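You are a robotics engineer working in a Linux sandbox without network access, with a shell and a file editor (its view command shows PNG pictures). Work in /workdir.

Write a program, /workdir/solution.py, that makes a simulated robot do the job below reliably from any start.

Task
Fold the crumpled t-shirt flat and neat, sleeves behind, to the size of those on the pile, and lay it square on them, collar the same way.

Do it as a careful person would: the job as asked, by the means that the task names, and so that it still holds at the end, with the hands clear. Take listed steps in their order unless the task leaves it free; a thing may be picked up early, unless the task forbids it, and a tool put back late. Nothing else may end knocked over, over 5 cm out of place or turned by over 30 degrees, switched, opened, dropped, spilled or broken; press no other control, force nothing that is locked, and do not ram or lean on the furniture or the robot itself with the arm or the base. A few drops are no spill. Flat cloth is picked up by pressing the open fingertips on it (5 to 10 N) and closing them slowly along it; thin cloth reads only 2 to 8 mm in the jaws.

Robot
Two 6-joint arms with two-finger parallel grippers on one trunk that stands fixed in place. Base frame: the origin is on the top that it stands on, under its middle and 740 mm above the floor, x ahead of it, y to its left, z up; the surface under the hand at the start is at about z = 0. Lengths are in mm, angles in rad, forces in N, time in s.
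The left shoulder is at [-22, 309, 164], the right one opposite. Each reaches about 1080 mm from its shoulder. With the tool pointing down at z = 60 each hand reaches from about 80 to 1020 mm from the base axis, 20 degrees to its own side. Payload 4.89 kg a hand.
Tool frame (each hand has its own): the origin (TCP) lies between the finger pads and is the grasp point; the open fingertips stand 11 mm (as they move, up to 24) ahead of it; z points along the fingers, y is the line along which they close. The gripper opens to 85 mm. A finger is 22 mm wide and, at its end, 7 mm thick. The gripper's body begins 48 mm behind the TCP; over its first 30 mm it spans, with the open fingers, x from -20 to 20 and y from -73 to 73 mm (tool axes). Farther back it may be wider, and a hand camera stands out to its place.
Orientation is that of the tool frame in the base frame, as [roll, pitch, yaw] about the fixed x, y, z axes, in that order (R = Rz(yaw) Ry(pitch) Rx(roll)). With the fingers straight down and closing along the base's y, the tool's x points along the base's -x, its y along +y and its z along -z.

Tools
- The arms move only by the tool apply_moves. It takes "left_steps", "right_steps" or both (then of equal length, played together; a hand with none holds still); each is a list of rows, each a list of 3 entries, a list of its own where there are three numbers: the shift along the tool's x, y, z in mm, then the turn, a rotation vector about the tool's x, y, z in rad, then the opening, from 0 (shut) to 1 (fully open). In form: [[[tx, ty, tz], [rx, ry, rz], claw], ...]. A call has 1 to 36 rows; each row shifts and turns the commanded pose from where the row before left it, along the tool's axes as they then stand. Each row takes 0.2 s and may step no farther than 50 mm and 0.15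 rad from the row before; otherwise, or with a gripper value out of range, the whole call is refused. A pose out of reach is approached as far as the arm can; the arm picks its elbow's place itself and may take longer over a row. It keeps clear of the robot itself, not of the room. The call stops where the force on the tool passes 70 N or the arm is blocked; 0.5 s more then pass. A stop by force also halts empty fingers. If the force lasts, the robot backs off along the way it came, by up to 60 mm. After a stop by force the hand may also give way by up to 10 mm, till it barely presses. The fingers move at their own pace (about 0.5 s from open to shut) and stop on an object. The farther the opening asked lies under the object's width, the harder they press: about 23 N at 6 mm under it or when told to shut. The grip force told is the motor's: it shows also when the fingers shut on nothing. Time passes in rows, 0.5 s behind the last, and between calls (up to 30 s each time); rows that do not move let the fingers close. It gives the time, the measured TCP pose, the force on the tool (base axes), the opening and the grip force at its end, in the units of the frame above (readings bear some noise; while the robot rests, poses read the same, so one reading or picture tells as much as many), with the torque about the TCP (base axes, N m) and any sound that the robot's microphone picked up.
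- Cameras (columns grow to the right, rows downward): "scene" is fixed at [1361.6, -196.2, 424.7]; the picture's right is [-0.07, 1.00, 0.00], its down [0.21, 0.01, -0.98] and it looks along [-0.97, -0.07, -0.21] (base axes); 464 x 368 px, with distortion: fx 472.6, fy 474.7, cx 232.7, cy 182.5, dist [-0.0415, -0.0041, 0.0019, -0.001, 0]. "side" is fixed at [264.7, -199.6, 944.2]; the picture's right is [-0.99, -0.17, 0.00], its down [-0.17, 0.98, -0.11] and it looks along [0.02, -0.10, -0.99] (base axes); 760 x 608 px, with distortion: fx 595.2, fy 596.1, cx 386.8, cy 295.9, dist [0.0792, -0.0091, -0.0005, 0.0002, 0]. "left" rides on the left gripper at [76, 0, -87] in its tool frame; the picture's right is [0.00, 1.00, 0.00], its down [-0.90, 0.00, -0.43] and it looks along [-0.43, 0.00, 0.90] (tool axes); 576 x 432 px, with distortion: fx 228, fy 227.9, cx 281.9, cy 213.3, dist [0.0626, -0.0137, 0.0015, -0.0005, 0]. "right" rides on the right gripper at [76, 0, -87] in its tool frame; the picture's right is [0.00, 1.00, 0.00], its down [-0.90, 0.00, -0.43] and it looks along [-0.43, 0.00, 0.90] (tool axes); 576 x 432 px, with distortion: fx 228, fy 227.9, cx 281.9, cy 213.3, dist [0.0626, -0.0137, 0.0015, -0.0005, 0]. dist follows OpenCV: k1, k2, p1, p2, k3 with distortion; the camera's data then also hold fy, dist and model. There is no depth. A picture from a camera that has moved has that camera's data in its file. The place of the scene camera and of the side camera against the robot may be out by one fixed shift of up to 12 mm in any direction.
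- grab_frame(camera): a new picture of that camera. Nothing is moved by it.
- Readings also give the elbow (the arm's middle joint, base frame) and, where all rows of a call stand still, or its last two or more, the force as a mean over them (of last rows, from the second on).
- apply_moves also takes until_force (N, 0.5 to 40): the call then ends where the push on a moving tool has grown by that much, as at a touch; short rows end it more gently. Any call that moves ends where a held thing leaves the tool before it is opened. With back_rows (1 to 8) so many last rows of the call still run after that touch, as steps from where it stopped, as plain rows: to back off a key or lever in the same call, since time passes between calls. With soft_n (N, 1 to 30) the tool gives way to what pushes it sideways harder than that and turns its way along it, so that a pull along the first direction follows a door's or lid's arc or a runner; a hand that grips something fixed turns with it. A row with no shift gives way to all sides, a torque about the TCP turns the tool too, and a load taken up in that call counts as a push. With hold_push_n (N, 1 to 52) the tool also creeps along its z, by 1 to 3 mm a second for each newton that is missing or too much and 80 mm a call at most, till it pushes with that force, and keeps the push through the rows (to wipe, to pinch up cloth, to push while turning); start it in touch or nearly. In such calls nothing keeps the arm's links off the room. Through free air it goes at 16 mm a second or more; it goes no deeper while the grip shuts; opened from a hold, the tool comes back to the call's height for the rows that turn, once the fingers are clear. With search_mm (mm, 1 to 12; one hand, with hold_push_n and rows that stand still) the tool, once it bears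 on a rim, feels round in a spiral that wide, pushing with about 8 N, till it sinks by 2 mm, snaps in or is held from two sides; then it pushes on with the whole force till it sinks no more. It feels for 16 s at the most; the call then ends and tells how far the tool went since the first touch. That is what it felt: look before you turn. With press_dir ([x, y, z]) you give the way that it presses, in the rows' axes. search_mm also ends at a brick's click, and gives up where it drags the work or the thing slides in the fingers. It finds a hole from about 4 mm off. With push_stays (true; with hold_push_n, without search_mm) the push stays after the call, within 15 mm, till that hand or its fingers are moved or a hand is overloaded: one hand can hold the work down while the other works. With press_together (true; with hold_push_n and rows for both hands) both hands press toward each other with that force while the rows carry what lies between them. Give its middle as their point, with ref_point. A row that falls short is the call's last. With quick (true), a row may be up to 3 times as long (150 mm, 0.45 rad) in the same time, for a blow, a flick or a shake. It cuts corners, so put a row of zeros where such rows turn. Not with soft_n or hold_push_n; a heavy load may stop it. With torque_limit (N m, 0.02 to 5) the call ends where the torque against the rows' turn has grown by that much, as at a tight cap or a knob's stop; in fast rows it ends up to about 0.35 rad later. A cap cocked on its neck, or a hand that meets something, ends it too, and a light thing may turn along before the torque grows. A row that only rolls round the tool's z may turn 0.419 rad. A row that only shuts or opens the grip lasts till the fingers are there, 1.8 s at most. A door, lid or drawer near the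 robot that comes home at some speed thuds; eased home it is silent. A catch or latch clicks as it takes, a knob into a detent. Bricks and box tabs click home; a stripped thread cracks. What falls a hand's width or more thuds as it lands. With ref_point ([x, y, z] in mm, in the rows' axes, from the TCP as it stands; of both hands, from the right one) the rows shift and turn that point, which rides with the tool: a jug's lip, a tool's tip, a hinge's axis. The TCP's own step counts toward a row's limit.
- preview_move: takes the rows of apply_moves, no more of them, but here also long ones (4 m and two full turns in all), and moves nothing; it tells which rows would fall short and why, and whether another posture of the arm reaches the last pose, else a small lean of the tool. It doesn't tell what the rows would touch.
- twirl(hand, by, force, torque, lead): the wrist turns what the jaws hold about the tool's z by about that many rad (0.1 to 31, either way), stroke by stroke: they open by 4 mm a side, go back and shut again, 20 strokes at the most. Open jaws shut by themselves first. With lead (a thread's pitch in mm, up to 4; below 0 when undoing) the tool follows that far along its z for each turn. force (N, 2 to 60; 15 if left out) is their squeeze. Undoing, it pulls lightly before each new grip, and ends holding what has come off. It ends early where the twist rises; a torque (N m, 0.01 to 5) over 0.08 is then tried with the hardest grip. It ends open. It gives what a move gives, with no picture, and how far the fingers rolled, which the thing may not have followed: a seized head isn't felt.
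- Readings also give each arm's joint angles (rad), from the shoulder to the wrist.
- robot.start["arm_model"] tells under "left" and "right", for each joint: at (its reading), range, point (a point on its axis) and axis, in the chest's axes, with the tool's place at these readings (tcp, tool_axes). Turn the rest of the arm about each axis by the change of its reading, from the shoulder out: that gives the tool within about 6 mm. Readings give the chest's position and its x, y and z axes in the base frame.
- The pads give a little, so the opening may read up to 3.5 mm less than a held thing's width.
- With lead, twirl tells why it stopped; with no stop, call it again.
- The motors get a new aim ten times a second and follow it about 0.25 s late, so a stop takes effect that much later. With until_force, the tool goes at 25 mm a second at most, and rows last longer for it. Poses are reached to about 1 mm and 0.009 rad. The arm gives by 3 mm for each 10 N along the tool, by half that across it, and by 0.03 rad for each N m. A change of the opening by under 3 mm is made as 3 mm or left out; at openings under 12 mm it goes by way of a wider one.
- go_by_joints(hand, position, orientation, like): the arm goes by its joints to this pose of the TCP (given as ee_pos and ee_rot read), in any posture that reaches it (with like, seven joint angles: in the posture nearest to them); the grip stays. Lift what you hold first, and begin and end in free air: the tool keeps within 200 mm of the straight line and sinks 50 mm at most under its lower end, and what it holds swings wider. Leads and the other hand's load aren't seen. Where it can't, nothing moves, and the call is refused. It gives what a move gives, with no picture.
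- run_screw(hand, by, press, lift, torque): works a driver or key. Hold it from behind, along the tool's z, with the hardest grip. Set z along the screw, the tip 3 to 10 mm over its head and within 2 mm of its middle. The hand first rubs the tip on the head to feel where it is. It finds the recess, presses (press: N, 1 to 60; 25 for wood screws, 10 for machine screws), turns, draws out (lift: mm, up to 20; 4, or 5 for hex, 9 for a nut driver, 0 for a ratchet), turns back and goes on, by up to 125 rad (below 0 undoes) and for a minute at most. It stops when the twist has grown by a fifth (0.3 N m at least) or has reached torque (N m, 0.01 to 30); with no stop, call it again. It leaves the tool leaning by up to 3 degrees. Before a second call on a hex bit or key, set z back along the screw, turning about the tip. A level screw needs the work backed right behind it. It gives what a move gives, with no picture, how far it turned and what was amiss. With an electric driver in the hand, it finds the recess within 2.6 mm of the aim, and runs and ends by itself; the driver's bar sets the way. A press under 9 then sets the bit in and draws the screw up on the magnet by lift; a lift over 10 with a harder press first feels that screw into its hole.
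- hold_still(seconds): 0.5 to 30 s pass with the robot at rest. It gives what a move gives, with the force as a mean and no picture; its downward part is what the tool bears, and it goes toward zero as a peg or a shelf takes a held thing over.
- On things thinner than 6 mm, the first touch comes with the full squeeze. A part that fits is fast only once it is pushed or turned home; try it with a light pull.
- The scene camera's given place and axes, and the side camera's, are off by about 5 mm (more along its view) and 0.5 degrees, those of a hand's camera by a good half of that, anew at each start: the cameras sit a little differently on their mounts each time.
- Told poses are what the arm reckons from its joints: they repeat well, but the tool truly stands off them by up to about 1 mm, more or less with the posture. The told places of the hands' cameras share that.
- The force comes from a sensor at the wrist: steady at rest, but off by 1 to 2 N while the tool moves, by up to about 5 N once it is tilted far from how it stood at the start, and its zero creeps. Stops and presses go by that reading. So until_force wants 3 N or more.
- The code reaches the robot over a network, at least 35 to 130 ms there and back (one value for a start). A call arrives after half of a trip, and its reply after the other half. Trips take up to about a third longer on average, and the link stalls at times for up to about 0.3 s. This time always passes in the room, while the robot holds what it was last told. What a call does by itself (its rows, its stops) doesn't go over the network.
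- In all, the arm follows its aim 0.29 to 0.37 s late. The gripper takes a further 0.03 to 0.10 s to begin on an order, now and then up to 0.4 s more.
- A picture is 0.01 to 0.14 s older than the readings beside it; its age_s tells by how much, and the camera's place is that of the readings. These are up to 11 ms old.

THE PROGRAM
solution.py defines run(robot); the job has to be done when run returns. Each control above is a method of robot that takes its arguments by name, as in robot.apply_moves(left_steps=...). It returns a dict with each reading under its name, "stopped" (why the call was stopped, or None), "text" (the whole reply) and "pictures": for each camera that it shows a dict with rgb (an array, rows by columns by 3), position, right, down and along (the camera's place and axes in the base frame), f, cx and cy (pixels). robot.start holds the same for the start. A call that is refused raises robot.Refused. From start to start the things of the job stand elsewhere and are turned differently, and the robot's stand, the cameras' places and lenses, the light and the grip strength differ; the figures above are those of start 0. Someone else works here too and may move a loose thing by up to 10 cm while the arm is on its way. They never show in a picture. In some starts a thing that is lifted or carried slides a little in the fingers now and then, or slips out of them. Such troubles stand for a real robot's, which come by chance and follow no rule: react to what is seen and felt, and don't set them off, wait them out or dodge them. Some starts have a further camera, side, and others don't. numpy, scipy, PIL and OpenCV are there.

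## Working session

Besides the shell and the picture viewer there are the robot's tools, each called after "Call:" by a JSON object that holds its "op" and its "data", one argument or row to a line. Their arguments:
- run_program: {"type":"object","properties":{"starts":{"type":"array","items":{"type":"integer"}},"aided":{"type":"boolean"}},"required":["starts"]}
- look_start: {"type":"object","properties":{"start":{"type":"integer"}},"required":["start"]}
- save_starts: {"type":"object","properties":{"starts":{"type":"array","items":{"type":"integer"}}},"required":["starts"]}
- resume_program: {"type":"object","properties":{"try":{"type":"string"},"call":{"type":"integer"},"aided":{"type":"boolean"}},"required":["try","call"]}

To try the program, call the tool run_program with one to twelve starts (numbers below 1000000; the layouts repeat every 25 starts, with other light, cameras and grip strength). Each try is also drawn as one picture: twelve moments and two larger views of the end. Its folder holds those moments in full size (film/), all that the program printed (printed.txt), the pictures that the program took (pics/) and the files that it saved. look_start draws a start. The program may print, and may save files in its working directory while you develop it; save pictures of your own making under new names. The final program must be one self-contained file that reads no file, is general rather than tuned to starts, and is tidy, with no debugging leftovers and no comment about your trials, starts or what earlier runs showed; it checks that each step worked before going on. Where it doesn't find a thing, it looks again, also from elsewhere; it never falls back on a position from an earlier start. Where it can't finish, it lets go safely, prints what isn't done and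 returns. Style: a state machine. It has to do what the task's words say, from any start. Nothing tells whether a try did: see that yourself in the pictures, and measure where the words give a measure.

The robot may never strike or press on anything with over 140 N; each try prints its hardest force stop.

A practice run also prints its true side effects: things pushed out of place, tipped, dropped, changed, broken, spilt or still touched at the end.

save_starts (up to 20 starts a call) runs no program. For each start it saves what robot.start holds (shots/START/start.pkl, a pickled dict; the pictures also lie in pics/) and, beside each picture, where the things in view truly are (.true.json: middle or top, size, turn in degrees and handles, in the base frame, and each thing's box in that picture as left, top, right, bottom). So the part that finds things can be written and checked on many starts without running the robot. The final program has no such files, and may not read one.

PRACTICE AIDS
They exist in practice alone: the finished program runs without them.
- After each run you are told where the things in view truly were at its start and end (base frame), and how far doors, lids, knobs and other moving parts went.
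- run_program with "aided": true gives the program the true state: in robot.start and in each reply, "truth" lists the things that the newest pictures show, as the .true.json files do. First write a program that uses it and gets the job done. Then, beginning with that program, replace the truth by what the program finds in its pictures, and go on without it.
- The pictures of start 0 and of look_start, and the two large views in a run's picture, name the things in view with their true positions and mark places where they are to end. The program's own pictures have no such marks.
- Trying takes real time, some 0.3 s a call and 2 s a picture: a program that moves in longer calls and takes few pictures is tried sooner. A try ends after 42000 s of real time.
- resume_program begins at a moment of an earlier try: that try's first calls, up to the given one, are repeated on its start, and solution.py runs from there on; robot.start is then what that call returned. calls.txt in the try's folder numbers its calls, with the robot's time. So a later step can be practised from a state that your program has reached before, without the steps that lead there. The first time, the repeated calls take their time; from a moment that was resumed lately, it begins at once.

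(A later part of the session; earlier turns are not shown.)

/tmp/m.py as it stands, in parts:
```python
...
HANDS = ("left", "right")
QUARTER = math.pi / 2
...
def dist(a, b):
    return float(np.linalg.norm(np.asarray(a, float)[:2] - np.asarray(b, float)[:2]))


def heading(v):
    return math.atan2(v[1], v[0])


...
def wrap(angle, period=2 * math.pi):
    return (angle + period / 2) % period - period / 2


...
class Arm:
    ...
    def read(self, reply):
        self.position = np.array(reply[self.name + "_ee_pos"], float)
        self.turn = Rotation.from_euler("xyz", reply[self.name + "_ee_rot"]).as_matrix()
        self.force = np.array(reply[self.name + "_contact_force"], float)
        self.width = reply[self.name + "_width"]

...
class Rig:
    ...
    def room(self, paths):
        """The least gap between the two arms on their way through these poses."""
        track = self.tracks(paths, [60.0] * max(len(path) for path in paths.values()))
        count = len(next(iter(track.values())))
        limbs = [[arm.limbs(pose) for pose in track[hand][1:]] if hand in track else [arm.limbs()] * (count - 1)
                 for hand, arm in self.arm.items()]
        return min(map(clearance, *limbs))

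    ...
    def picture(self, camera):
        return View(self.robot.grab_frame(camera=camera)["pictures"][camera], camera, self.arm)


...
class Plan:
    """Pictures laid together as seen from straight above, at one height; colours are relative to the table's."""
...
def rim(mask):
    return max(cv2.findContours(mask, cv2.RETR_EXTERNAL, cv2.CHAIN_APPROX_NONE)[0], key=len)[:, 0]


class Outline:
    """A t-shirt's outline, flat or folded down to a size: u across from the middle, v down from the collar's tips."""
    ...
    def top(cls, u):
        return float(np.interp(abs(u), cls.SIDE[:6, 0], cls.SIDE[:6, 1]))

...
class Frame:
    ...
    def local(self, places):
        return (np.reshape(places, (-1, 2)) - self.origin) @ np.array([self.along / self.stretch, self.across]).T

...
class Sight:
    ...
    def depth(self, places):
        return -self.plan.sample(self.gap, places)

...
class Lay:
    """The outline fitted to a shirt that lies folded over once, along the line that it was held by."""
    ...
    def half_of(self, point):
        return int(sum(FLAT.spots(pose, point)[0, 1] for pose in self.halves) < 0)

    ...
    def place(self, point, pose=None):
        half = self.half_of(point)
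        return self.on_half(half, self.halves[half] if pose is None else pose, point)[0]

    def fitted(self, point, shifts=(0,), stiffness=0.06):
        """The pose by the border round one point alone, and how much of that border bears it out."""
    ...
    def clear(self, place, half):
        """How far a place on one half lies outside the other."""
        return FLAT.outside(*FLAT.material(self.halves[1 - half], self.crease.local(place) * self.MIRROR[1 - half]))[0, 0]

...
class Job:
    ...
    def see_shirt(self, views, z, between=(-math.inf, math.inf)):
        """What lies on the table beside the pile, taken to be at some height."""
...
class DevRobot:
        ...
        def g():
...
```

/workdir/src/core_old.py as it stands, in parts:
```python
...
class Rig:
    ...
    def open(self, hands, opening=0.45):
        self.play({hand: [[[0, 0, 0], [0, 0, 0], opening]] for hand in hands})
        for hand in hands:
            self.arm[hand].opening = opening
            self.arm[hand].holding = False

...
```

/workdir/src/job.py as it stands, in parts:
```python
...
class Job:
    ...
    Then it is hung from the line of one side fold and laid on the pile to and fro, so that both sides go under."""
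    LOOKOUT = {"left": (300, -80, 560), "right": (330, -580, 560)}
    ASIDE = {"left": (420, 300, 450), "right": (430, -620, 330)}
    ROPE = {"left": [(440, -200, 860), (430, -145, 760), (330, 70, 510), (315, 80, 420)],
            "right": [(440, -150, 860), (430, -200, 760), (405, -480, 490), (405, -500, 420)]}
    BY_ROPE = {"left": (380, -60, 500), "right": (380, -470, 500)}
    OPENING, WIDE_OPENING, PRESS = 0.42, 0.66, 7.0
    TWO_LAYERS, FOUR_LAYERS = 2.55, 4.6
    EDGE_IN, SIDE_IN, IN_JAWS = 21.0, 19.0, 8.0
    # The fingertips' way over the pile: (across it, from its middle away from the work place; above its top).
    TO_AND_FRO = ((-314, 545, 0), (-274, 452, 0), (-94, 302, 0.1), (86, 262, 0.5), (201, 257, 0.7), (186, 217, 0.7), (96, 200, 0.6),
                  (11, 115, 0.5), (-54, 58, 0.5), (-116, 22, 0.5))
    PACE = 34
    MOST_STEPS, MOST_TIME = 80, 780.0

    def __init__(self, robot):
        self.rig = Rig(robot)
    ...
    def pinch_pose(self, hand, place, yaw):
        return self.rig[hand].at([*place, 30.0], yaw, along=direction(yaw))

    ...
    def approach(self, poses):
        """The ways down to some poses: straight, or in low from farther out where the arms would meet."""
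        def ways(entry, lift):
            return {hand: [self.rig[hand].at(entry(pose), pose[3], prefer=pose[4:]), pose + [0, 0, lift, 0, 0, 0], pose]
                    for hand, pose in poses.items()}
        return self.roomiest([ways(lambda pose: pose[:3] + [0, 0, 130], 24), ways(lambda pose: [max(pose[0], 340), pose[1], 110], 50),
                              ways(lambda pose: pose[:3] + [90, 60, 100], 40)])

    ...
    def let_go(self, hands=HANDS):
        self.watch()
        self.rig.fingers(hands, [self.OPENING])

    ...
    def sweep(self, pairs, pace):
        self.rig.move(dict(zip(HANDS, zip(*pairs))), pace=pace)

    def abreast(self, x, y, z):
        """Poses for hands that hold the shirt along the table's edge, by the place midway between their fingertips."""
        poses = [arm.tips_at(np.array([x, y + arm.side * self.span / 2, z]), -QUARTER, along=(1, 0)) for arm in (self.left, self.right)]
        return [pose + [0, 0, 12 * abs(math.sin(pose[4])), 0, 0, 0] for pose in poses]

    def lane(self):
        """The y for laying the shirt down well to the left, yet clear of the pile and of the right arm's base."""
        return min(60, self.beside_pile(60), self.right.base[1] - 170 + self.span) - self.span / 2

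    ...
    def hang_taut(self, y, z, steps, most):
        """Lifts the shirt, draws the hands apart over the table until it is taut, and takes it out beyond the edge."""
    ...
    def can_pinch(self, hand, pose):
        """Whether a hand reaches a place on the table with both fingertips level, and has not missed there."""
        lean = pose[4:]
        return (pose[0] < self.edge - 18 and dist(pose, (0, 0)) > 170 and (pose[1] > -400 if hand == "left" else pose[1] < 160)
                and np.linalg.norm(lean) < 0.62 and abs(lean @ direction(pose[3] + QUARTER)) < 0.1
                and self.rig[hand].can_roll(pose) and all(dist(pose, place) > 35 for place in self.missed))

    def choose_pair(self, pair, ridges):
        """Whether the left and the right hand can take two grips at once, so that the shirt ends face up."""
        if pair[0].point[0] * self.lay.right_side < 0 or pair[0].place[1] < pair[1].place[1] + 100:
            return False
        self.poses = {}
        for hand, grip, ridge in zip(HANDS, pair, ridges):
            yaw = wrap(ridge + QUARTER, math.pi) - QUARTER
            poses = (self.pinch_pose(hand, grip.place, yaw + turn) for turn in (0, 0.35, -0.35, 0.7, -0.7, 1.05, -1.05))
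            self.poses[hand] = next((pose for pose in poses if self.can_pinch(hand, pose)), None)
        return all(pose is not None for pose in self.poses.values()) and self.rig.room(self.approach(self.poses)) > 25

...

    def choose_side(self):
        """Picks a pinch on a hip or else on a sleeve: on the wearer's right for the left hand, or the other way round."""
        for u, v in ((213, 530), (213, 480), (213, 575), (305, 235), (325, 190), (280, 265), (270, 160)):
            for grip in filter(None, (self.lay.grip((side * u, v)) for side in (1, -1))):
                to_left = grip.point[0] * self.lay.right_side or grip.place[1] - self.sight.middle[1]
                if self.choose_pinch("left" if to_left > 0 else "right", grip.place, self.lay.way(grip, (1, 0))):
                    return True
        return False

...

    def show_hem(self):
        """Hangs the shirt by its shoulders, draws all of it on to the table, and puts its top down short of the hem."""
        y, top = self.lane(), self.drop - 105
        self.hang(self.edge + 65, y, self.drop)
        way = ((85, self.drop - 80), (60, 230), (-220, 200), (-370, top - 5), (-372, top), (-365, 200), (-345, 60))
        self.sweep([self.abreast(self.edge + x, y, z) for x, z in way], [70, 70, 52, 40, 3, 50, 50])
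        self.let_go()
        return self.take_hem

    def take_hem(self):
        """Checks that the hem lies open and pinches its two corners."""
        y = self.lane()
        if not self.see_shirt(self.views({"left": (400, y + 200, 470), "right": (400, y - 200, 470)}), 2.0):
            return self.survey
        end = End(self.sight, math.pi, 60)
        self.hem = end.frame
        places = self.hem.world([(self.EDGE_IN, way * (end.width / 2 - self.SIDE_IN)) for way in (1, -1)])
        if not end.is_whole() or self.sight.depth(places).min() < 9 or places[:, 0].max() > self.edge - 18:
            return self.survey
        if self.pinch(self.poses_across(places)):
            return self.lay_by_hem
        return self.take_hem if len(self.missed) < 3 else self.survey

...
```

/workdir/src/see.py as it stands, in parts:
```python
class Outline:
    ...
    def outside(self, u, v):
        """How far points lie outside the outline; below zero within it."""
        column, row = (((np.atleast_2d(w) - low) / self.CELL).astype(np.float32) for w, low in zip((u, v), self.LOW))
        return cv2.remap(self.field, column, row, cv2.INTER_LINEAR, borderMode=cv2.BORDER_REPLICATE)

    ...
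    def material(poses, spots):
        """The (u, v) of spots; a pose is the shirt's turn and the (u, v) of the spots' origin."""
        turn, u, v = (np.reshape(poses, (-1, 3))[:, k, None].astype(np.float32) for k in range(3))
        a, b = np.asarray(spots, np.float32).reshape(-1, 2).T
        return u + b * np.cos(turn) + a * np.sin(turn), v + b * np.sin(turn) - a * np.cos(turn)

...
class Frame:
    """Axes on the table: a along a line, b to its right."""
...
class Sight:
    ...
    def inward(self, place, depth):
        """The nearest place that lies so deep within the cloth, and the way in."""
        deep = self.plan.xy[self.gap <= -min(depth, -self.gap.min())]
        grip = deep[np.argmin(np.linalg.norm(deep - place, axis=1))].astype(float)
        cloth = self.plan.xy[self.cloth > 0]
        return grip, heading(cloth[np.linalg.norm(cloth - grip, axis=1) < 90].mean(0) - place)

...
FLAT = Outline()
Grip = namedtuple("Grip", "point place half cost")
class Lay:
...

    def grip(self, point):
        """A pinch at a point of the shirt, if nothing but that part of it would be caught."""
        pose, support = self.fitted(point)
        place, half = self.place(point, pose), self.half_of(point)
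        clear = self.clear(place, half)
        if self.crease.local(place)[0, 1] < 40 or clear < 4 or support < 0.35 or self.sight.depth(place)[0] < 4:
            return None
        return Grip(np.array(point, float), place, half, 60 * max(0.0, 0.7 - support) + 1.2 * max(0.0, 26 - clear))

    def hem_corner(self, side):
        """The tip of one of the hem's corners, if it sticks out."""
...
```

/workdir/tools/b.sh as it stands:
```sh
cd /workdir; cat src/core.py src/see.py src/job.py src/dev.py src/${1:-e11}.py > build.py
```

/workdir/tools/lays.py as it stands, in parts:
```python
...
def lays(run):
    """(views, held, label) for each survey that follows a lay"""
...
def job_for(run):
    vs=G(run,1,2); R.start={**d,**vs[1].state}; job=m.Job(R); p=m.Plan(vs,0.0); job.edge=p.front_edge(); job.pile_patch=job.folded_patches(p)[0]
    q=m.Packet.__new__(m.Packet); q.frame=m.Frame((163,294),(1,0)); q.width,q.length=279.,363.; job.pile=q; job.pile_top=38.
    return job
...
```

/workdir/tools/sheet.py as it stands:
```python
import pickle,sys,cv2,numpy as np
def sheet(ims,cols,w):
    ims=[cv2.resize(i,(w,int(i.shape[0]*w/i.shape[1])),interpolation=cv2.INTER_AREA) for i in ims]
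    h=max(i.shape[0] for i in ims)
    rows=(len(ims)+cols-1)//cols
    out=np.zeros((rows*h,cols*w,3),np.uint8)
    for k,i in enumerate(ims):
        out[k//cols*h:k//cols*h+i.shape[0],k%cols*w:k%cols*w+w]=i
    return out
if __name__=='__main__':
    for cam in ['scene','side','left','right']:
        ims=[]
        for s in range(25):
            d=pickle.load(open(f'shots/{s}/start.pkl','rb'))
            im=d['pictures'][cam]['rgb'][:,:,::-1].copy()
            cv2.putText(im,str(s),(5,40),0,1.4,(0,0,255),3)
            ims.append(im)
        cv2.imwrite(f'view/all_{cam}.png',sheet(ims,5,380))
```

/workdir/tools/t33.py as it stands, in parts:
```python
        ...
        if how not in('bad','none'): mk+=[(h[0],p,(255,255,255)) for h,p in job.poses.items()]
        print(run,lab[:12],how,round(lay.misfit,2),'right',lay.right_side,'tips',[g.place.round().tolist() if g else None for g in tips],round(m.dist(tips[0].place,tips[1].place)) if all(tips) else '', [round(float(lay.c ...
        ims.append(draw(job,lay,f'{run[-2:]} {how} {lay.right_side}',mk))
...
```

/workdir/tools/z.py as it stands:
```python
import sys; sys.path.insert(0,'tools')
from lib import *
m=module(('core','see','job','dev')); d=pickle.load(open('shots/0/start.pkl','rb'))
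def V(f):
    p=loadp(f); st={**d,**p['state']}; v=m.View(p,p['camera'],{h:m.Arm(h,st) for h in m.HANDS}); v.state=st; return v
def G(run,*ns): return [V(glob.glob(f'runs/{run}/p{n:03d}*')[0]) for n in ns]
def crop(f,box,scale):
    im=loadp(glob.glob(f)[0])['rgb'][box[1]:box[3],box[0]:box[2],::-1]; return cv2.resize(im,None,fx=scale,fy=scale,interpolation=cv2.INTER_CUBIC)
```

View /workdir/view/a.png

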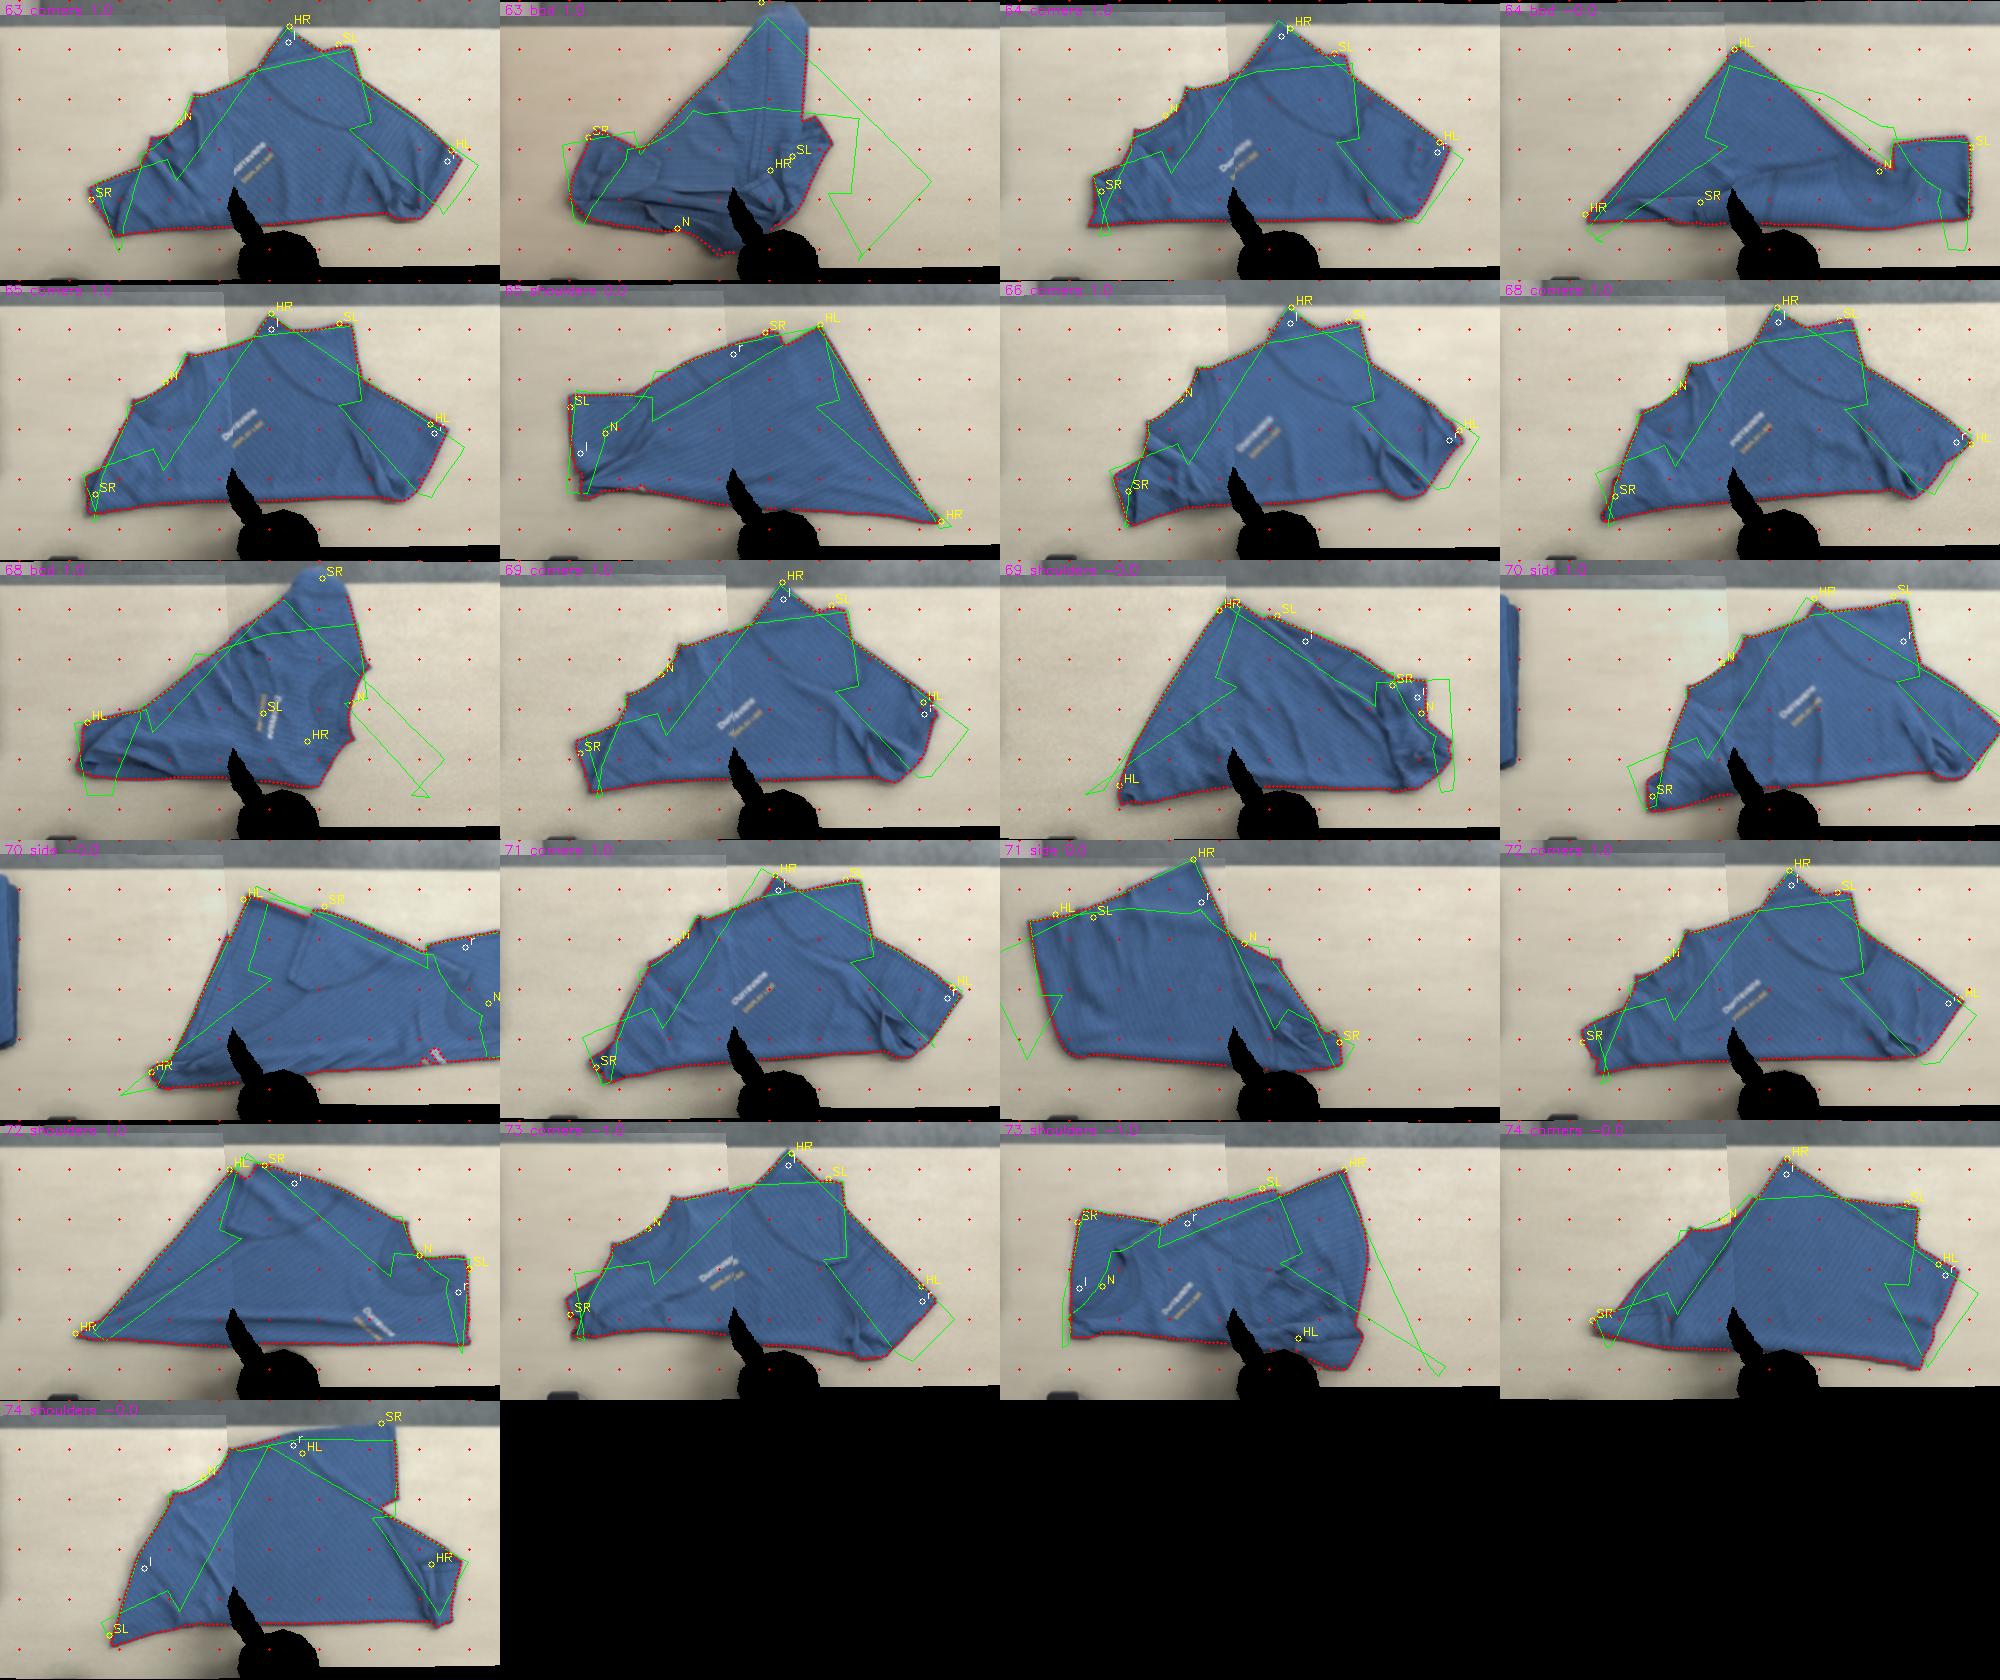

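```bash
cd /workdir; cat > tools/t34.py <<'E'
exec(open('tools/lays.py').read())
for run in sys.argv[1:]:
    job=job_for(run)
    pics,ends,lab=lays(run)[0]
    vs=G(run,*pics); job.see_shirt(vs,4.0); lay=m.Lay(job.sight,ends); print(run,'collar',lay.collar)
    for side in(1,-1):
        for u,dp in ((140,23),(175,23),(205,23),(230,23),(260,23),(300,23),(330,23),(300,48)):
            pt=(side*u,m.Outline.top(u)+dp); pose,sup=lay.fitted(pt); pl=lay.place(pt,pose); h=lay.half_of(pt)
            print('  ',np.round(pt),pl.round(),'half',h,'sup %.2f'%sup,'b %.0f'%lay.crease.local(pl)[0,1],'clear %.0f'%lay.clear(pl,h),'depth %.0f'%job.sight.depth(pl)[0])
E
python tools/t34.py 022_start65 022_start70 022_start71 022_start68
```

```text
022_start65 collar [  0.93533494  29.19293976 291.80682373]
   [140.  62.] [ 265. -112.] half 1 sup 0.74 b 120 clear 22 depth 22
   [175.  77.] [233. -94.] half 1 sup 0.58 b 88 clear -2 depth 22
   [205.  91.] [197. -73.] half 1 sup 0.49 b 52 clear -29 depth 26
   [230. 109.] [163. -59.] half 1 sup 0.41 b 19 clear -16 depth 23
   [260. 131.] [124. -46.] half 1 sup 0.29 b -19 clear 9 depth -7
   [300. 160.] [150. -66.] half 0 sup 0.31 b 6 clear -10 depth 16
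   [330. 182.] [188. -53.] half 0 sup 0.30 b 44 clear 9 depth 19
   [300. 185.] [172. -80.] half 0 sup 0.32 b 27 clear -19 depth 35
   [-140.   62.] [ 445. -328.] half 1 sup 0.76 b 290 clear 12 depth 20
   [-175.   77.] [ 458. -364.] half 1 sup 0.76 b 301 clear -11 depth 21
   [-205.   91.] [ 470. -398.] half 1 sup 0.75 b 312 clear -32 depth 31
   [-230.  109.] [ 472. -419.] half 1 sup 0.84 b 313 clear -37 depth 34
   [-260.  131.] [ 478. -454.] half 1 sup 0.84 b 318 clear -13 depth 21
   [-300.  160.] [ 482. -504.] half 1 sup 0.86 b 319 clear 18 depth 19
   [-330.  182.] [ 483. -541.] half 1 sup 0.81 b 319 clear 40 depth 27
   [-300.  185.] [ 462. -519.] half 1 sup 0.82 b 299 clear 11 depth 43
022_start70 collar [  0.93061518  79.6501236  262.89205933]
   [140.  62.] [ 256. -234.] half 1 sup 0.88 b 124 clear 19 depth 23
   [175.  77.] [ 222. -218.] half 1 sup 0.74 b 91 clear -7 depth 19
   [205.  91.] [ 190. -205.] half 1 sup 0.60 b 61 clear -30 depth 16
   [230. 109.] [ 162. -199.] half 1 sup 0.49 b 33 clear -54 depth 20
   [260. 131.] [ 123. -191.] half 1 sup 0.34 b -5 clear -47 depth 24
   [300. 160.] [ 133. -183.] half 0 sup 0.13 b 6 clear -5 depth 25
   [330. 182.] [ 178. -165.] half 0 sup 0.14 b 52 clear 19 depth -10
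   [300. 185.] [ 165. -192.] half 0 sup 0.14 b 37 clear -9 depth 13
   [-140.   62.] [ 448. -444.] half 1 sup 0.89 b 298 clear -15 depth 21
   [-175.   77.] [ 461. -479.] half 1 sup 0.86 b 308 clear -38 depth 21
   [-205.   91.] [ 471. -503.] half 1 sup 0.86 b 316 clear -29 depth 28
   [-230.  109.] [ 476. -532.] half 1 sup 0.94 b 319 clear -10 depth 21
   [-260.  131.] [ 482. -567.] half 1 sup 1.04 b 321 clear 12 depth 19
   [-300.  160.] [ 487. -615.] half 1 sup 1.06 b 322 clear 42 depth 21
   [-330.  182.] [ 491. -652.] half 1 sup 0.98 b 323 clear 65 depth 25
   [-300.  185.] [ 469. -632.] half 1 sup 1.03 b 303 clear 36 depth 40
022_start71 collar [  0.9449009   51.1721344  277.83425903]
   [140.  62.] [ 258. -138.] half 1 sup 0.71 b 123 clear 5 depth 22
   [175.  77.] [ 223. -122.] half 1 sup 0.60 b 90 clear -20 depth 23
   [205.  91.] [ 194. -109.] half 1 sup 0.50 b 62 clear -42 depth 19
   [230. 109.] [ 164. -101.] half 1 sup 0.40 b 33 clear -54 depth 31
   [260. 131.] [128. -93.] half 1 sup 0.27 b -2 clear -33 depth 10
   [300. 160.] [150. -68.] half 0 sup 0.15 b 22 clear 19 depth 16
   [330. 182.] [184. -54.] half 0 sup 0.16 b 57 clear 39 depth -12
   [300. 185.] [171. -81.] half 0 sup 0.16 b 42 clear 10 depth 13
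   [-140.   62.] [ 445. -347.] half 1 sup 0.77 b 289 clear -20 depth 21
   [-175.   77.] [ 458. -381.] half 1 sup 0.76 b 300 clear -42 depth 23
   [-205.   91.] [ 470. -410.] half 1 sup 0.77 b 309 clear -48 depth 29
   [-230.  109.] [ 475. -439.] half 1 sup 0.85 b 311 clear -29 depth 28
   [-260.  131.] [ 481. -473.] half 1 sup 0.95 b 314 clear -6 depth 17
   [-300.  160.] [ 488. -523.] half 1 sup 0.97 b 316 clear 26 depth 21
   [-330.  182.] [ 492. -561.] half 1 sup 0.92 b 317 clear 49 depth 26
   [-300.  185.] [ 470. -540.] half 1 sup 0.94 b 297 clear 20 depth 43
022_start68 collar [  0.90918661  40.59053802 268.86349487]
   [140.  62.] [ 241. -133.] half 1 sup 0.86 b 102 clear -4 depth 22
   [175.  77.] [ 206. -118.] half 1 sup 0.73 b 69 clear -31 depth 18
   [205.  91.] [ 176. -106.] half 1 sup 0.60 b 40 clear -37 depth 21
   [230. 109.] [145. -99.] half 1 sup 0.48 b 9 clear -19 depth 21
   [260. 131.] [  97. -132.] half 0 sup 0.15 b -41 clear -56 depth -30
   [300. 160.] [ 144. -115.] half 0 sup 0.18 b 7 clear -31 depth 18
   [330. 182.] [203. -88.] half 0 sup 0.16 b 69 clear 8 depth -5
   [300. 185.] [ 190. -114.] half 0 sup 0.16 b 53 clear -22 depth 23
   [-140.   62.] [ 432. -334.] half 1 sup 0.68 b 276 clear 6 depth 23
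   [-175.   77.] [ 447. -367.] half 1 sup 0.55 b 288 clear -14 depth 21
   [-205.   91.] [ 463. -397.] half 1 sup 0.62 b 301 clear -30 depth 28
   [-230.  109.] [ 470. -422.] half 1 sup 0.69 b 306 clear -48 depth 47
   [-260.  131.] [ 479. -457.] half 1 sup 0.76 b 312 clear -30 depth 29
   [-300.  160.] [ 490. -508.] half 1 sup 0.77 b 319 clear 8 depth 19
   [-330.  182.] [ 494. -545.] half 1 sup 0.75 b 320 clear 32 depth 25
   [-300.  185.] [ 472. -525.] half 1 sup 0.74 b 299 clear 2 depth 40
```

```bash
cd /workdir; python - <<'E'
s=open('src/see.py').read()
s=s.replace('''    def grip(self, point):''','''    def exposure(self, place, half):
        """The same, with the other half fitted to the border near that place."""
        spot = self.crease.local(place) * self.MIRROR[1 - half]
        point = np.ravel(FLAT.material(self.halves[1 - half], spot))
        return FLAT.outside(*FLAT.material(self.fitted(point, stiffness=0.02)[0], spot))[0, 0]

    def end_grips(self):
        """Pinches at the two ends of the crease."""
        a, b = self.crease.local(self.sight.rim).T
        for way, held in zip((1, -1), self.held):
            place = self.sight.inward(self.sight.rim[np.argmax(way * a - 999 * (b > 110))], 20)[0]
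            point = np.ravel(FLAT.material(self.halves.mean(0), held))
            yield Grip(point, place, 0, 25.0)

    def grip(self, point):''')
open('src/see.py','w').write(s)
s=open('src/job.py').read()
a=s.index('    def choose_pair'); b=s.index('    def choose_side')
s=s[:a]+'''    def choose_pair(self, pair, yaws):
        """Whether the left and the right hand can take two grips at once, so that the shirt ends face up."""
        if pair[0].point[0] * self.lay.right_side < 0 or pair[0].place[1] < pair[1].place[1] + 100:
            return False
        self.poses = {}
        for hand, grip, yaw in zip(HANDS, pair, yaws):
            poses = (self.pinch_pose(hand, grip.place, yaw + turn) for turn in (0, 0.35, -0.35, 0.7, -0.7, 1.05, -1.05))
            self.poses[hand] = next((pose for pose in poses if self.can_pinch(hand, pose)), None)
        return all(pose is not None for pose in self.poses.values()) and self.rig.room(self.approach(self.poses)) > 25

    def choose_corners(self):
        """Picks a pinch in each corner of the hem, if both lie open."""
        tips = [self.lay.hem_corner(side) for side in (1, -1)]
        if not all(tips) or not -80 < dist(tips[0].place, tips[1].place) - 2 * Outline.HALF < 25:
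            return False
        tips.sort(key=lambda tip: -tip.place[1])
        pair = [tip._replace(place=np.minimum(self.sight.inward(tip.place, 18)[0], (self.edge - 20, math.inf))) for tip in tips]
        if any(self.lay.exposure(grip.place, grip.half) < self.EXPOSURE or self.sight.depth(grip.place)[0] < 9 for grip in pair):
            return False
        along = tips[1].place - tips[0].place
        self.hem = Frame(tips[0].place, along[::-1] * [1, -1])
        return self.choose_pair(pair, [heading(along) - 0.7, heading(along) + 0.7])

    def choose_shoulders(self):
        """Picks a pinch on each shoulder or sleeve, as evenly and as near to the sleeves' seams as they lie open."""
        lay = self.lay
        points = [(side * u, Outline.top(u) + depth) for side in (1, -1) for depth in (23, 48) for u in (175, 205, 230, 260, 300, 330)]
        grips = [grip for grip in [*map(lay.grip, points), *lay.end_grips()] if grip and grip.point[1] < 300 and grip.place[0] < self.edge - 18]
        pairs = [sorted((one, other), key=lambda grip: -grip.place[1]) for one in grips for other in grips
                 if one.point[0] > 150 and other.point[0] < -150]
        for pair in sorted(pairs, key=lambda pair: sum(grip.cost + 0.2 * abs(abs(grip.point[0]) - 215) for grip in pair))[:20]:
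            ridges = [lay.way(grip, (1, 0.4 * np.sign(grip.point[0]))) for grip in pair]
            if self.choose_pair(pair, wrap(np.array(ridges) + QUARTER, math.pi) - QUARTER):
                self.span = dist(pair[0].point, pair[1].point) - 25
                self.drop = Outline.LENGTH - (pair[0].point[1] + pair[1].point[1]) / 2
                return True
        return False

'''+s[b:]
s=s.replace('''            point = np.ravel''','''            point = np.ravel''')
s=s.replace('EDGE_IN, SIDE_IN, IN_JAWS = 21.0, 19.0, 8.0','EDGE_IN, SIDE_IN, IN_JAWS, EXPOSURE = 21.0, 19.0, 8.0, 17.0')
a=s.index('    def show_hem'); b=s.index('    def take_hem')
s=s[:a]+'''    def show_hem(self):
        """Hangs the shirt by its shoulders, draws it in until the hem is seen on the table, and puts its top down short of it."""
        self.hang_taut(-300, self.drop + 20, (36, 16), 740)
        x, y, z = self.edge - 385, self.lane(), math.sqrt(max(self.drop ** 2 - 385 ** 2, 250 ** 2)) - 40
        way = (self.edge + 85, self.drop - 60), (self.edge + 60, 200), (self.edge - 220, 170), (x, z)
        self.sweep([self.abreast(ahead, y, height) for ahead, height in way], [70, 70, 52, 40])
        while z < self.drop and self.hangs_over(y):
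            z += 40
            self.sweep([self.abreast(x, y, z)], 40)
        self.sweep([self.abreast(x, y, 60)], 50)
        self.let_go()
        return self.take_hem

    def hangs_over(self, y):
        plan = Plan([self.rig.picture(hand) for hand in HANDS])
        at_edge = (np.abs(plan.xy[..., 0] - (self.edge - 25)) < 6) & (np.abs(plan.xy[..., 1] - y) < 260)
        return (at_edge & (plan.blue > 0)).sum() > 20

'''+s[b:]
open('src/job.py','w').write(s)
s=open('tools/t33.py').read()
s=s.replace("lay.clear(job.sight.inward(g.place,20)[0],g.half)","lay.exposure(job.sight.inward(g.place,18)[0],g.half)").replace("if how=='corners' else '', job.hem","if how in('corners','shoulders') else '', (job.span,job.drop) if how=='shoulders' else '', job.hem")
open('tools/t33.py','w').write(s)
E
python tools/t33.py $(cd runs; ls -d 022_*) | cut -c1-260
```

```text
022_start63 3 t=58.0 sur corners 0.38 right 1.0 tips [[542.0, -432.0], [280.0, -782.0]] 437 [33, 72] {'left': [516.0, -438.0, 30.0, -2.91, 0.0, 0.0], 'right': [276.0, -758.0, 30.0, -1.51, 0.0, 0.0]}  [[17.0, -20.0], [18.0, -420.0]]
022_start63 5 t=100.1 su bad 0.73 right 1.0 tips [[552.0, -374.0], None]  [148]   
022_start64 3 t=60.2 sur corners 0.26 right 1.0 tips [[552.0, -416.0], [302.0, -760.0]] 425 [52, 160] {'left': [528.0, -424.0, 30.0, -2.9, 0.0, 0.0], 'right': [294.0, -738.0, 30.0, -1.5, 0.0, 0.0]}  [[15.0, -21.0], [19.0, -412.0]]
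022_start64 5 t=98.2 sur bad 0.57 right -0.0 tips [[158.0, -38.0], [502.0, -334.0]] 454 [35, 2]   
022_start65 3 t=52.2 sur shoulders 0.25 right 1.0 tips [[526.0, -400.0], [298.0, -756.0]] 423 [12, 122] {'left': [180.0, -54.0, 30.0, -2.55, 0.0, 0.0], 'right': [483.47, -540.75, 30.0, -1.21, 0.0, 0.0]} (610.7579634515961, np.float64(514.0015039983786)) 
022_start65 5 t=102.5 su shoulders 0.23 right 0.0 tips [[118.0, -740.0], [504.0, -500.0]] 455 [-26, -21] {'left': [251.86, -21.4, 30.0, -2.98, 0.0, 0.0], 'right': [450.95, -327.33, 30.0, -1.12, 0.0, 0.0]} (441.73257648798386, np.float64(549.3533144097512)) 
022_start66 3 t=55.1 sur corners 0.38 right 1.0 tips [[542.0, -440.0], [278.0, -786.0]] 435 [28, 74] {'left': [514.0, -440.0, 30.0, -2.92, 0.0, 0.0], 'right': [278.0, -762.0, 30.0, -1.52, 0.0, 0.0]}  [[22.0, -17.0], [15.0, -416.0]]
022_start68 3 t=51.4 sur corners 0.31 right 1.0 tips [[540.0, -410.0], [276.0, -802.0]] 473 [26, 125] {'left': [516.0, -416.0, 30.0, -2.86, 0.0, 0.0], 'right': [274.0, -776.0, 30.0, -1.46, 0.0, 0.0]}  [[17.0, -18.0], [16.0, -452.0]]
022_start68 5 t=89.8 sur bad 0.59 right 1.0 tips [[554.0, -448.0], None]  [48]   
022_start69 3 t=53.2 sur corners 0.28 right 1.0 tips [[550.0, -424.0], [292.0, -734.0]] 403 [38, 78] {'left': [522.0, -428.0, 30.0, -2.96, 0.0, 0.0], 'right': [290.0, -712.0, 30.0, -1.56, 0.0, 0.0]}  [[19.0, -21.0], [16.0, -388.0]]
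022_start69 6 t=118.0 su side 0.29 right -0.0 tips [[144.0, -100.0], [518.0, -328.0]] 438 [-28, 21]   
022_start70 3 t=48.6 sur side 0.37 right 1.0 tips [[510.0, -492.0], [262.0, -866.0]] 449 [-4, 55]   
022_start70 6 t=123.4 su side 0.35 right -0.0 tips [[130.0, -164.0], [486.0, -358.0]] 405 [5, 5]   
022_start71 3 t=54.4 sur shoulders 0.26 right 1.0 tips [[526.0, -412.0], [288.0, -782.0]] 440 [9, 106] {'left': [154.0, -70.0, 30.0, -2.5, 0.0, 0.0], 'right': [488.36, -522.75, 30.0, -1.17, 0.0, 0.0]} (588.9591706259988, np.float64(531.4367770788805)) 
022_start71 6 t=113.2 su side 0.35 right 0.0 tips [[550.0, -260.0], None]  [59]   
022_start72 3 t=54.6 sur corners 0.31 right 1.0 tips [[534.0, -442.0], [276.0, -786.0]] 430 [33, 131] {'left': [510.0, -444.0, 30.0, -2.91, 0.0, 0.0], 'right': [272.0, -762.0, 30.0, -1.51, 0.0, 0.0]}  [[18.0, -16.0], [18.0, -413.0]]
022_start72 5 t=96.9 sur side 0.18 right 1.0 tips [[168.0, -18.0], [508.0, -374.0]] 492 [23, -19]   
022_start73 3 t=52.5 sur corners 0.23 right -1.0 tips [[234.0, -732.0], [536.0, -438.0]] 421 [104, 38] {'left': [510.0, -438.0, 30.0, -3.07, 0.0, 0.0], 'right': [236.0, -708.0, 30.0, -1.67, 0.0, 0.0]}  [[18.0, -19.0], [16.0, -403.0]]
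022_start73 5 t=92.7 sur shoulders 0.42 right -1.0 tips [None, [496.0, -550.0]]  [105] {'left': [262.76, -20.91, 30.0, -3.1, 0.0, 0.0], 'right': [391.67, -235.25, 30.0, -0.98, 0.0, 0.0]} (410.376519081639, np.float64(560.3910502588078)) 
022_start74 3 t=51.8 sur corners 0.34 right -0.0 tips [[518.0, -430.0], [296.0, -776.0]] 411 [49, 65] {'left': [494.0, -434.0, 30.0, -2.84, 0.0, 0.0], 'right': [288.0, -756.0, 30.0, -1.44, 0.0, 0.0]}  [[18.0, -16.0], [18.0, -399.0]]
022_start74 5 t=98.6 sur shoulders 0.23 right -0.0 tips [[500.0, -320.0], [276.0, -782.0]] 513 [-16, 29] {'left': [262.37, -149.06, 30.0, -0.56, 0.0, 0.0], 'right': [495.93, -552.69, 30.0, -1.33, 0.0, 0.0]} (444.5457531505819, np.float64(536.8533144097512)) 
```

```bash
cd /workdir; grep -n "def \|class " tools/cl/cloth.py; sed -n '/def place/,/def pinch/p' tools/cl/cloth.py; sed -n 150,170p tools/mock4.py
```

```text
9:def top(u): return float(np.interp(abs(u),SIDE[:6,0],SIDE[:6,1]))
11:def cross(a,b):
13:def dot(a,b): return np.einsum('ij,ij->i',a,b)
14:def mesh(h,seed=0):
32:class Cloth:
33:    def __init__(s,h=21.5,Lg=14.,th=4.,mu=0.7,mut=0.5,Y=6e8,diag=0.35,drag=3.0,seed=0):
50:    def place(s,origin,heading,face_up=True):
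54:    def bend(s):
62:    def broad(s):
66:    def closest(s,i,t):
71:    def narrow(s):
91:    def rub(s,slip,v,n,fn,k,mu):
94:    def step(s,targets):
112:    def pinch(s,name,place,ridge,opening=36.,layers=9):
129:    def goal(s,g):
132:    def pat(s,x,y,z,r=25,top=130):
135:    def wait(s,T): s.move({},T=T)
136:    def move(s,poses,speed=220.,T=None):
147:    def release(s,*names):
149:    def at(s,u,v):
151:    def draw(s,view='top',size=420,span=760,centre=None,label=''):
174:    def snap(s,*views,label='',**kw): s.film+=[s.draw(v,label=f'{label} {v} t={s.t:.1f}',**kw) for v in views]
175:def sheet(ims,cols,f='/workdir/view/a.png'):
    def place(s,origin,heading,face_up=True):
        """collar tips' middle at origin, v along heading; u>0 is the wearer's left"""
        a=np.array([math.cos(heading),math.sin(heading)]); b=np.array([-a[1],a[0]])*(1 if face_up else -1)
        s.x=np.c_[np.array(origin)+s.uv[:,1:]*a+s.uv[:,:1]*b,np.full(s.N,s.th/2)]; s.v[:]=0
    def bend(s):
        x=s.x; x0,x1,x2,x3=(x[s.H[:,k]] for k in range(4)); e=x1-x0; a=x2-x0; b=x3-x0
        n1=cross(e,a); n2=cross(b,e); l2=dot(e,e); l=np.sqrt(l2)
        th=np.arctan2(dot(cross(n1,n2),e)/l,dot(n1,n2)); th=s.ang+(th-s.ang+np.pi)%(2*np.pi)-np.pi; s.ang=th
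        tq=s.kb*(th+np.sign(th)*12*np.maximum(np.abs(th)-2.9,0))*l
        f2=n1*(tq/np.maximum(dot(n1,n1),1e4))[:,None]; f3=n2*(tq/np.maximum(dot(n2,n2),1e4))[:,None]
        f1=-(f2*(dot(a,e)/l2)[:,None]+f3*(dot(b,e)/l2)[:,None])
        return s.S@np.concatenate([-f1-f2-f3,f1,f2,f3])
    def broad(s):
        c=s.x[s.T].mean(1); m=cKDTree(s.x).sparse_distance_matrix(cKDTree(c),s.h*0.8+13,output_type='ndarray')
        i,t=m['i'],m['j']; ok=np.linalg.norm(s.uv[i]-s.cuv[t],axis=1)>1.25*s.h; i,t=i[ok],t[ok]
        w,d,n=s.closest(i,t); ok=np.sqrt(dot(d,d))<s.th+11; s.ci,s.ct=i[ok],t[ok]
    def closest(s,i,t):
        X=s.x[s.T]; e1=X[:,1]-X[:,0]; e2=X[:,2]-X[:,0]; n=cross(e1,e2); nn=dot(n,n)+1e-9
        g1=cross(e2,n)/nn[:,None]; g2=cross(n,e1)/nn[:,None]; n/=np.sqrt(nn)[:,None]
        r=s.x[i]-X[t,0]; b1=dot(r,g1[t]); b2=dot(r,g2[t]); w=np.maximum(np.c_[1-b1-b2,b1,b2],0); w/=w.sum(1)[:,None]
        return w,r-e1[t]*w[:,1:2]-e2[t]*w[:,2:3],n[t]
    def narrow(s):
        i,t=s.ci,s.ct; w,d,n=s.closest(i,t); dn=dot(d,n); side2=dot(d,d)-dn*dn
        ok=(np.abs(dn)<s.th+3)&(side2<9); i,t,w,n,dn=i[ok],t[ok],w[ok],n[ok],dn[ok]
        keys=i*100000+t; o=np.argsort(keys); keys,i,t,w,n,dn=keys[o],i[o],t[o],w[o],n[o],dn[o]
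        sign=np.sign(dn); slip=np.zeros((len(i),3))
        if len(s.keys):
            p=np.minimum(np.searchsorted(s.keys,keys),len(s.keys)-1); hit=s.keys[p]==keys
            slip[hit]=s.slip[p[hit]]; hit&=np.abs(dn)<s.th; sign[hit]=s.sign[p[hit]]
        s.keys,s.slip,s.sign,s.cn=keys,slip,sign,n*sign[:,None]; k=len(i)
        s.C=sp.csr_matrix((np.c_[np.ones(k),-w].ravel(),np.c_[i,s.T[t]].ravel(),np.arange(0,4*k+1,4)),(k,s.N)); s.Ct=s.C.T.tocsr()
        load=np.bincount(np.c_[i,s.T[t]].ravel(),np.c_[np.ones(k),w].ravel(),s.N)
        s.kc=s.m[i]*6e5/np.maximum(1,np.maximum(load[i],(load[s.T[t]]*w).sum(1))/2.5)
        s.off=s.C@s.x; s.off=dot(s.off,s.cn)-dn*sign
        # ground: table with a rounded front edge, and boxes with rounded rims
        x=s.x; R=22.; dx=np.maximum(x[:,0]-(s.edge-R),0); dz=np.maximum(x[:,2]+R,0); r=np.hypot(dx,dz)+1e-9
        dist=np.where(x[:,2]<-60,99,r-R); nrm=np.c_[dx/r,0*r,dz/r]; s.gmu=np.full(s.N,s.mut)
        for x0,x1,y0,y1,z in s.boxes:
            R=14.; q=np.c_[x[:,0]-np.clip(x[:,0],x0+R,x1-R),x[:,1]-np.clip(x[:,1],y0+R,y1-R),np.maximum(x[:,2]-z+R,0)]
            r=np.sqrt(dot(q,q))+1e-9; b=(r-R<dist); dist=np.where(b,r-R,dist); nrm[b]=(q/r[:,None])[b]; s.gmu[b]=s.mu
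        s.gn=nrm; s.g0=dot(x,nrm)-dist+s.th/2
    def rub(s,slip,v,n,fn,k,mu):
        slip+=v*s.dt; slip-=n*dot(slip,n)[:,None]; f=np.sqrt(dot(slip,slip))*k+1e-9
        slip*=np.minimum(1,mu*fn/f)[:,None]; return n*fn[:,None]-slip*k[:,None]
    def step(s,targets):
        if s.n%40==0: s.broad()
        if s.n%8==0: s.narrow()
        if s.n%3==0: s.fb=s.bend(); s.fb[:,2]-=G*s.w
        s.n+=1; x,v,dt=s.x,s.v,s.dt
        d=s.D@x; l=np.sqrt(dot(d,d)); e=l-s.L; dv=s.D@v
        f=s.fb-s.Dt@(d*(s.k*np.where(e<0,0.25*e,e)/l)[:,None]+dv*4e3)
        if len(s.keys):
            cv=s.C@v; pen=s.th-(dot(s.C@x,s.cn)-s.off); fn=np.maximum(s.kc*(np.minimum(pen,4)-6e-4*dot(cv,s.cn)),0)*(pen>0)
            f+=s.Ct@s.rub(s.slip,cv,s.cn,fn,s.kc*0.5,s.mu)
        kg=s.m*1e6; pen=s.g0-dot(x,s.gn); fn=np.maximum(kg*(np.minimum(pen,4)-6e-4*dot(v,s.gn)),0)*(pen>0)
        f+=s.rub(s.gs,v,s.gn,fn,kg*0.5,s.gmu)
        if getattr(s,'pad',None) is not None:
            p=s.pad; on=np.linalg.norm(x[:,:2]-p[:2],axis=1)<p[3]; pen=np.clip(x[:,2]-p[2],0,4)*on
            f[:,2]-=s.m*3e5*pen; f-=v*(s.m*200*(pen>0))[:,None]*[0.1,0.1,1]
        v+=f*(dt/s.m)[:,None]; v*=1-s.drag*dt
        for ids,goal in targets: v[ids]=(goal-x[ids])/dt*0.3
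        x+=v*dt; s.t+=dt
    def pinch(s,name,place,ridge,opening=36.,layers=9):
            print('>',round(r.t),getattr(state,'tag',None),flush=True)
    m.Job.run=run
    t=time.time(); m.run(r); print('start',n,'sim time',round(r.t),'real',round(time.time()-t))
    r.c.snap('top','under','side','front',size=330,span=480); sheet(r.c.film,6,f'{d}/film.png')
```

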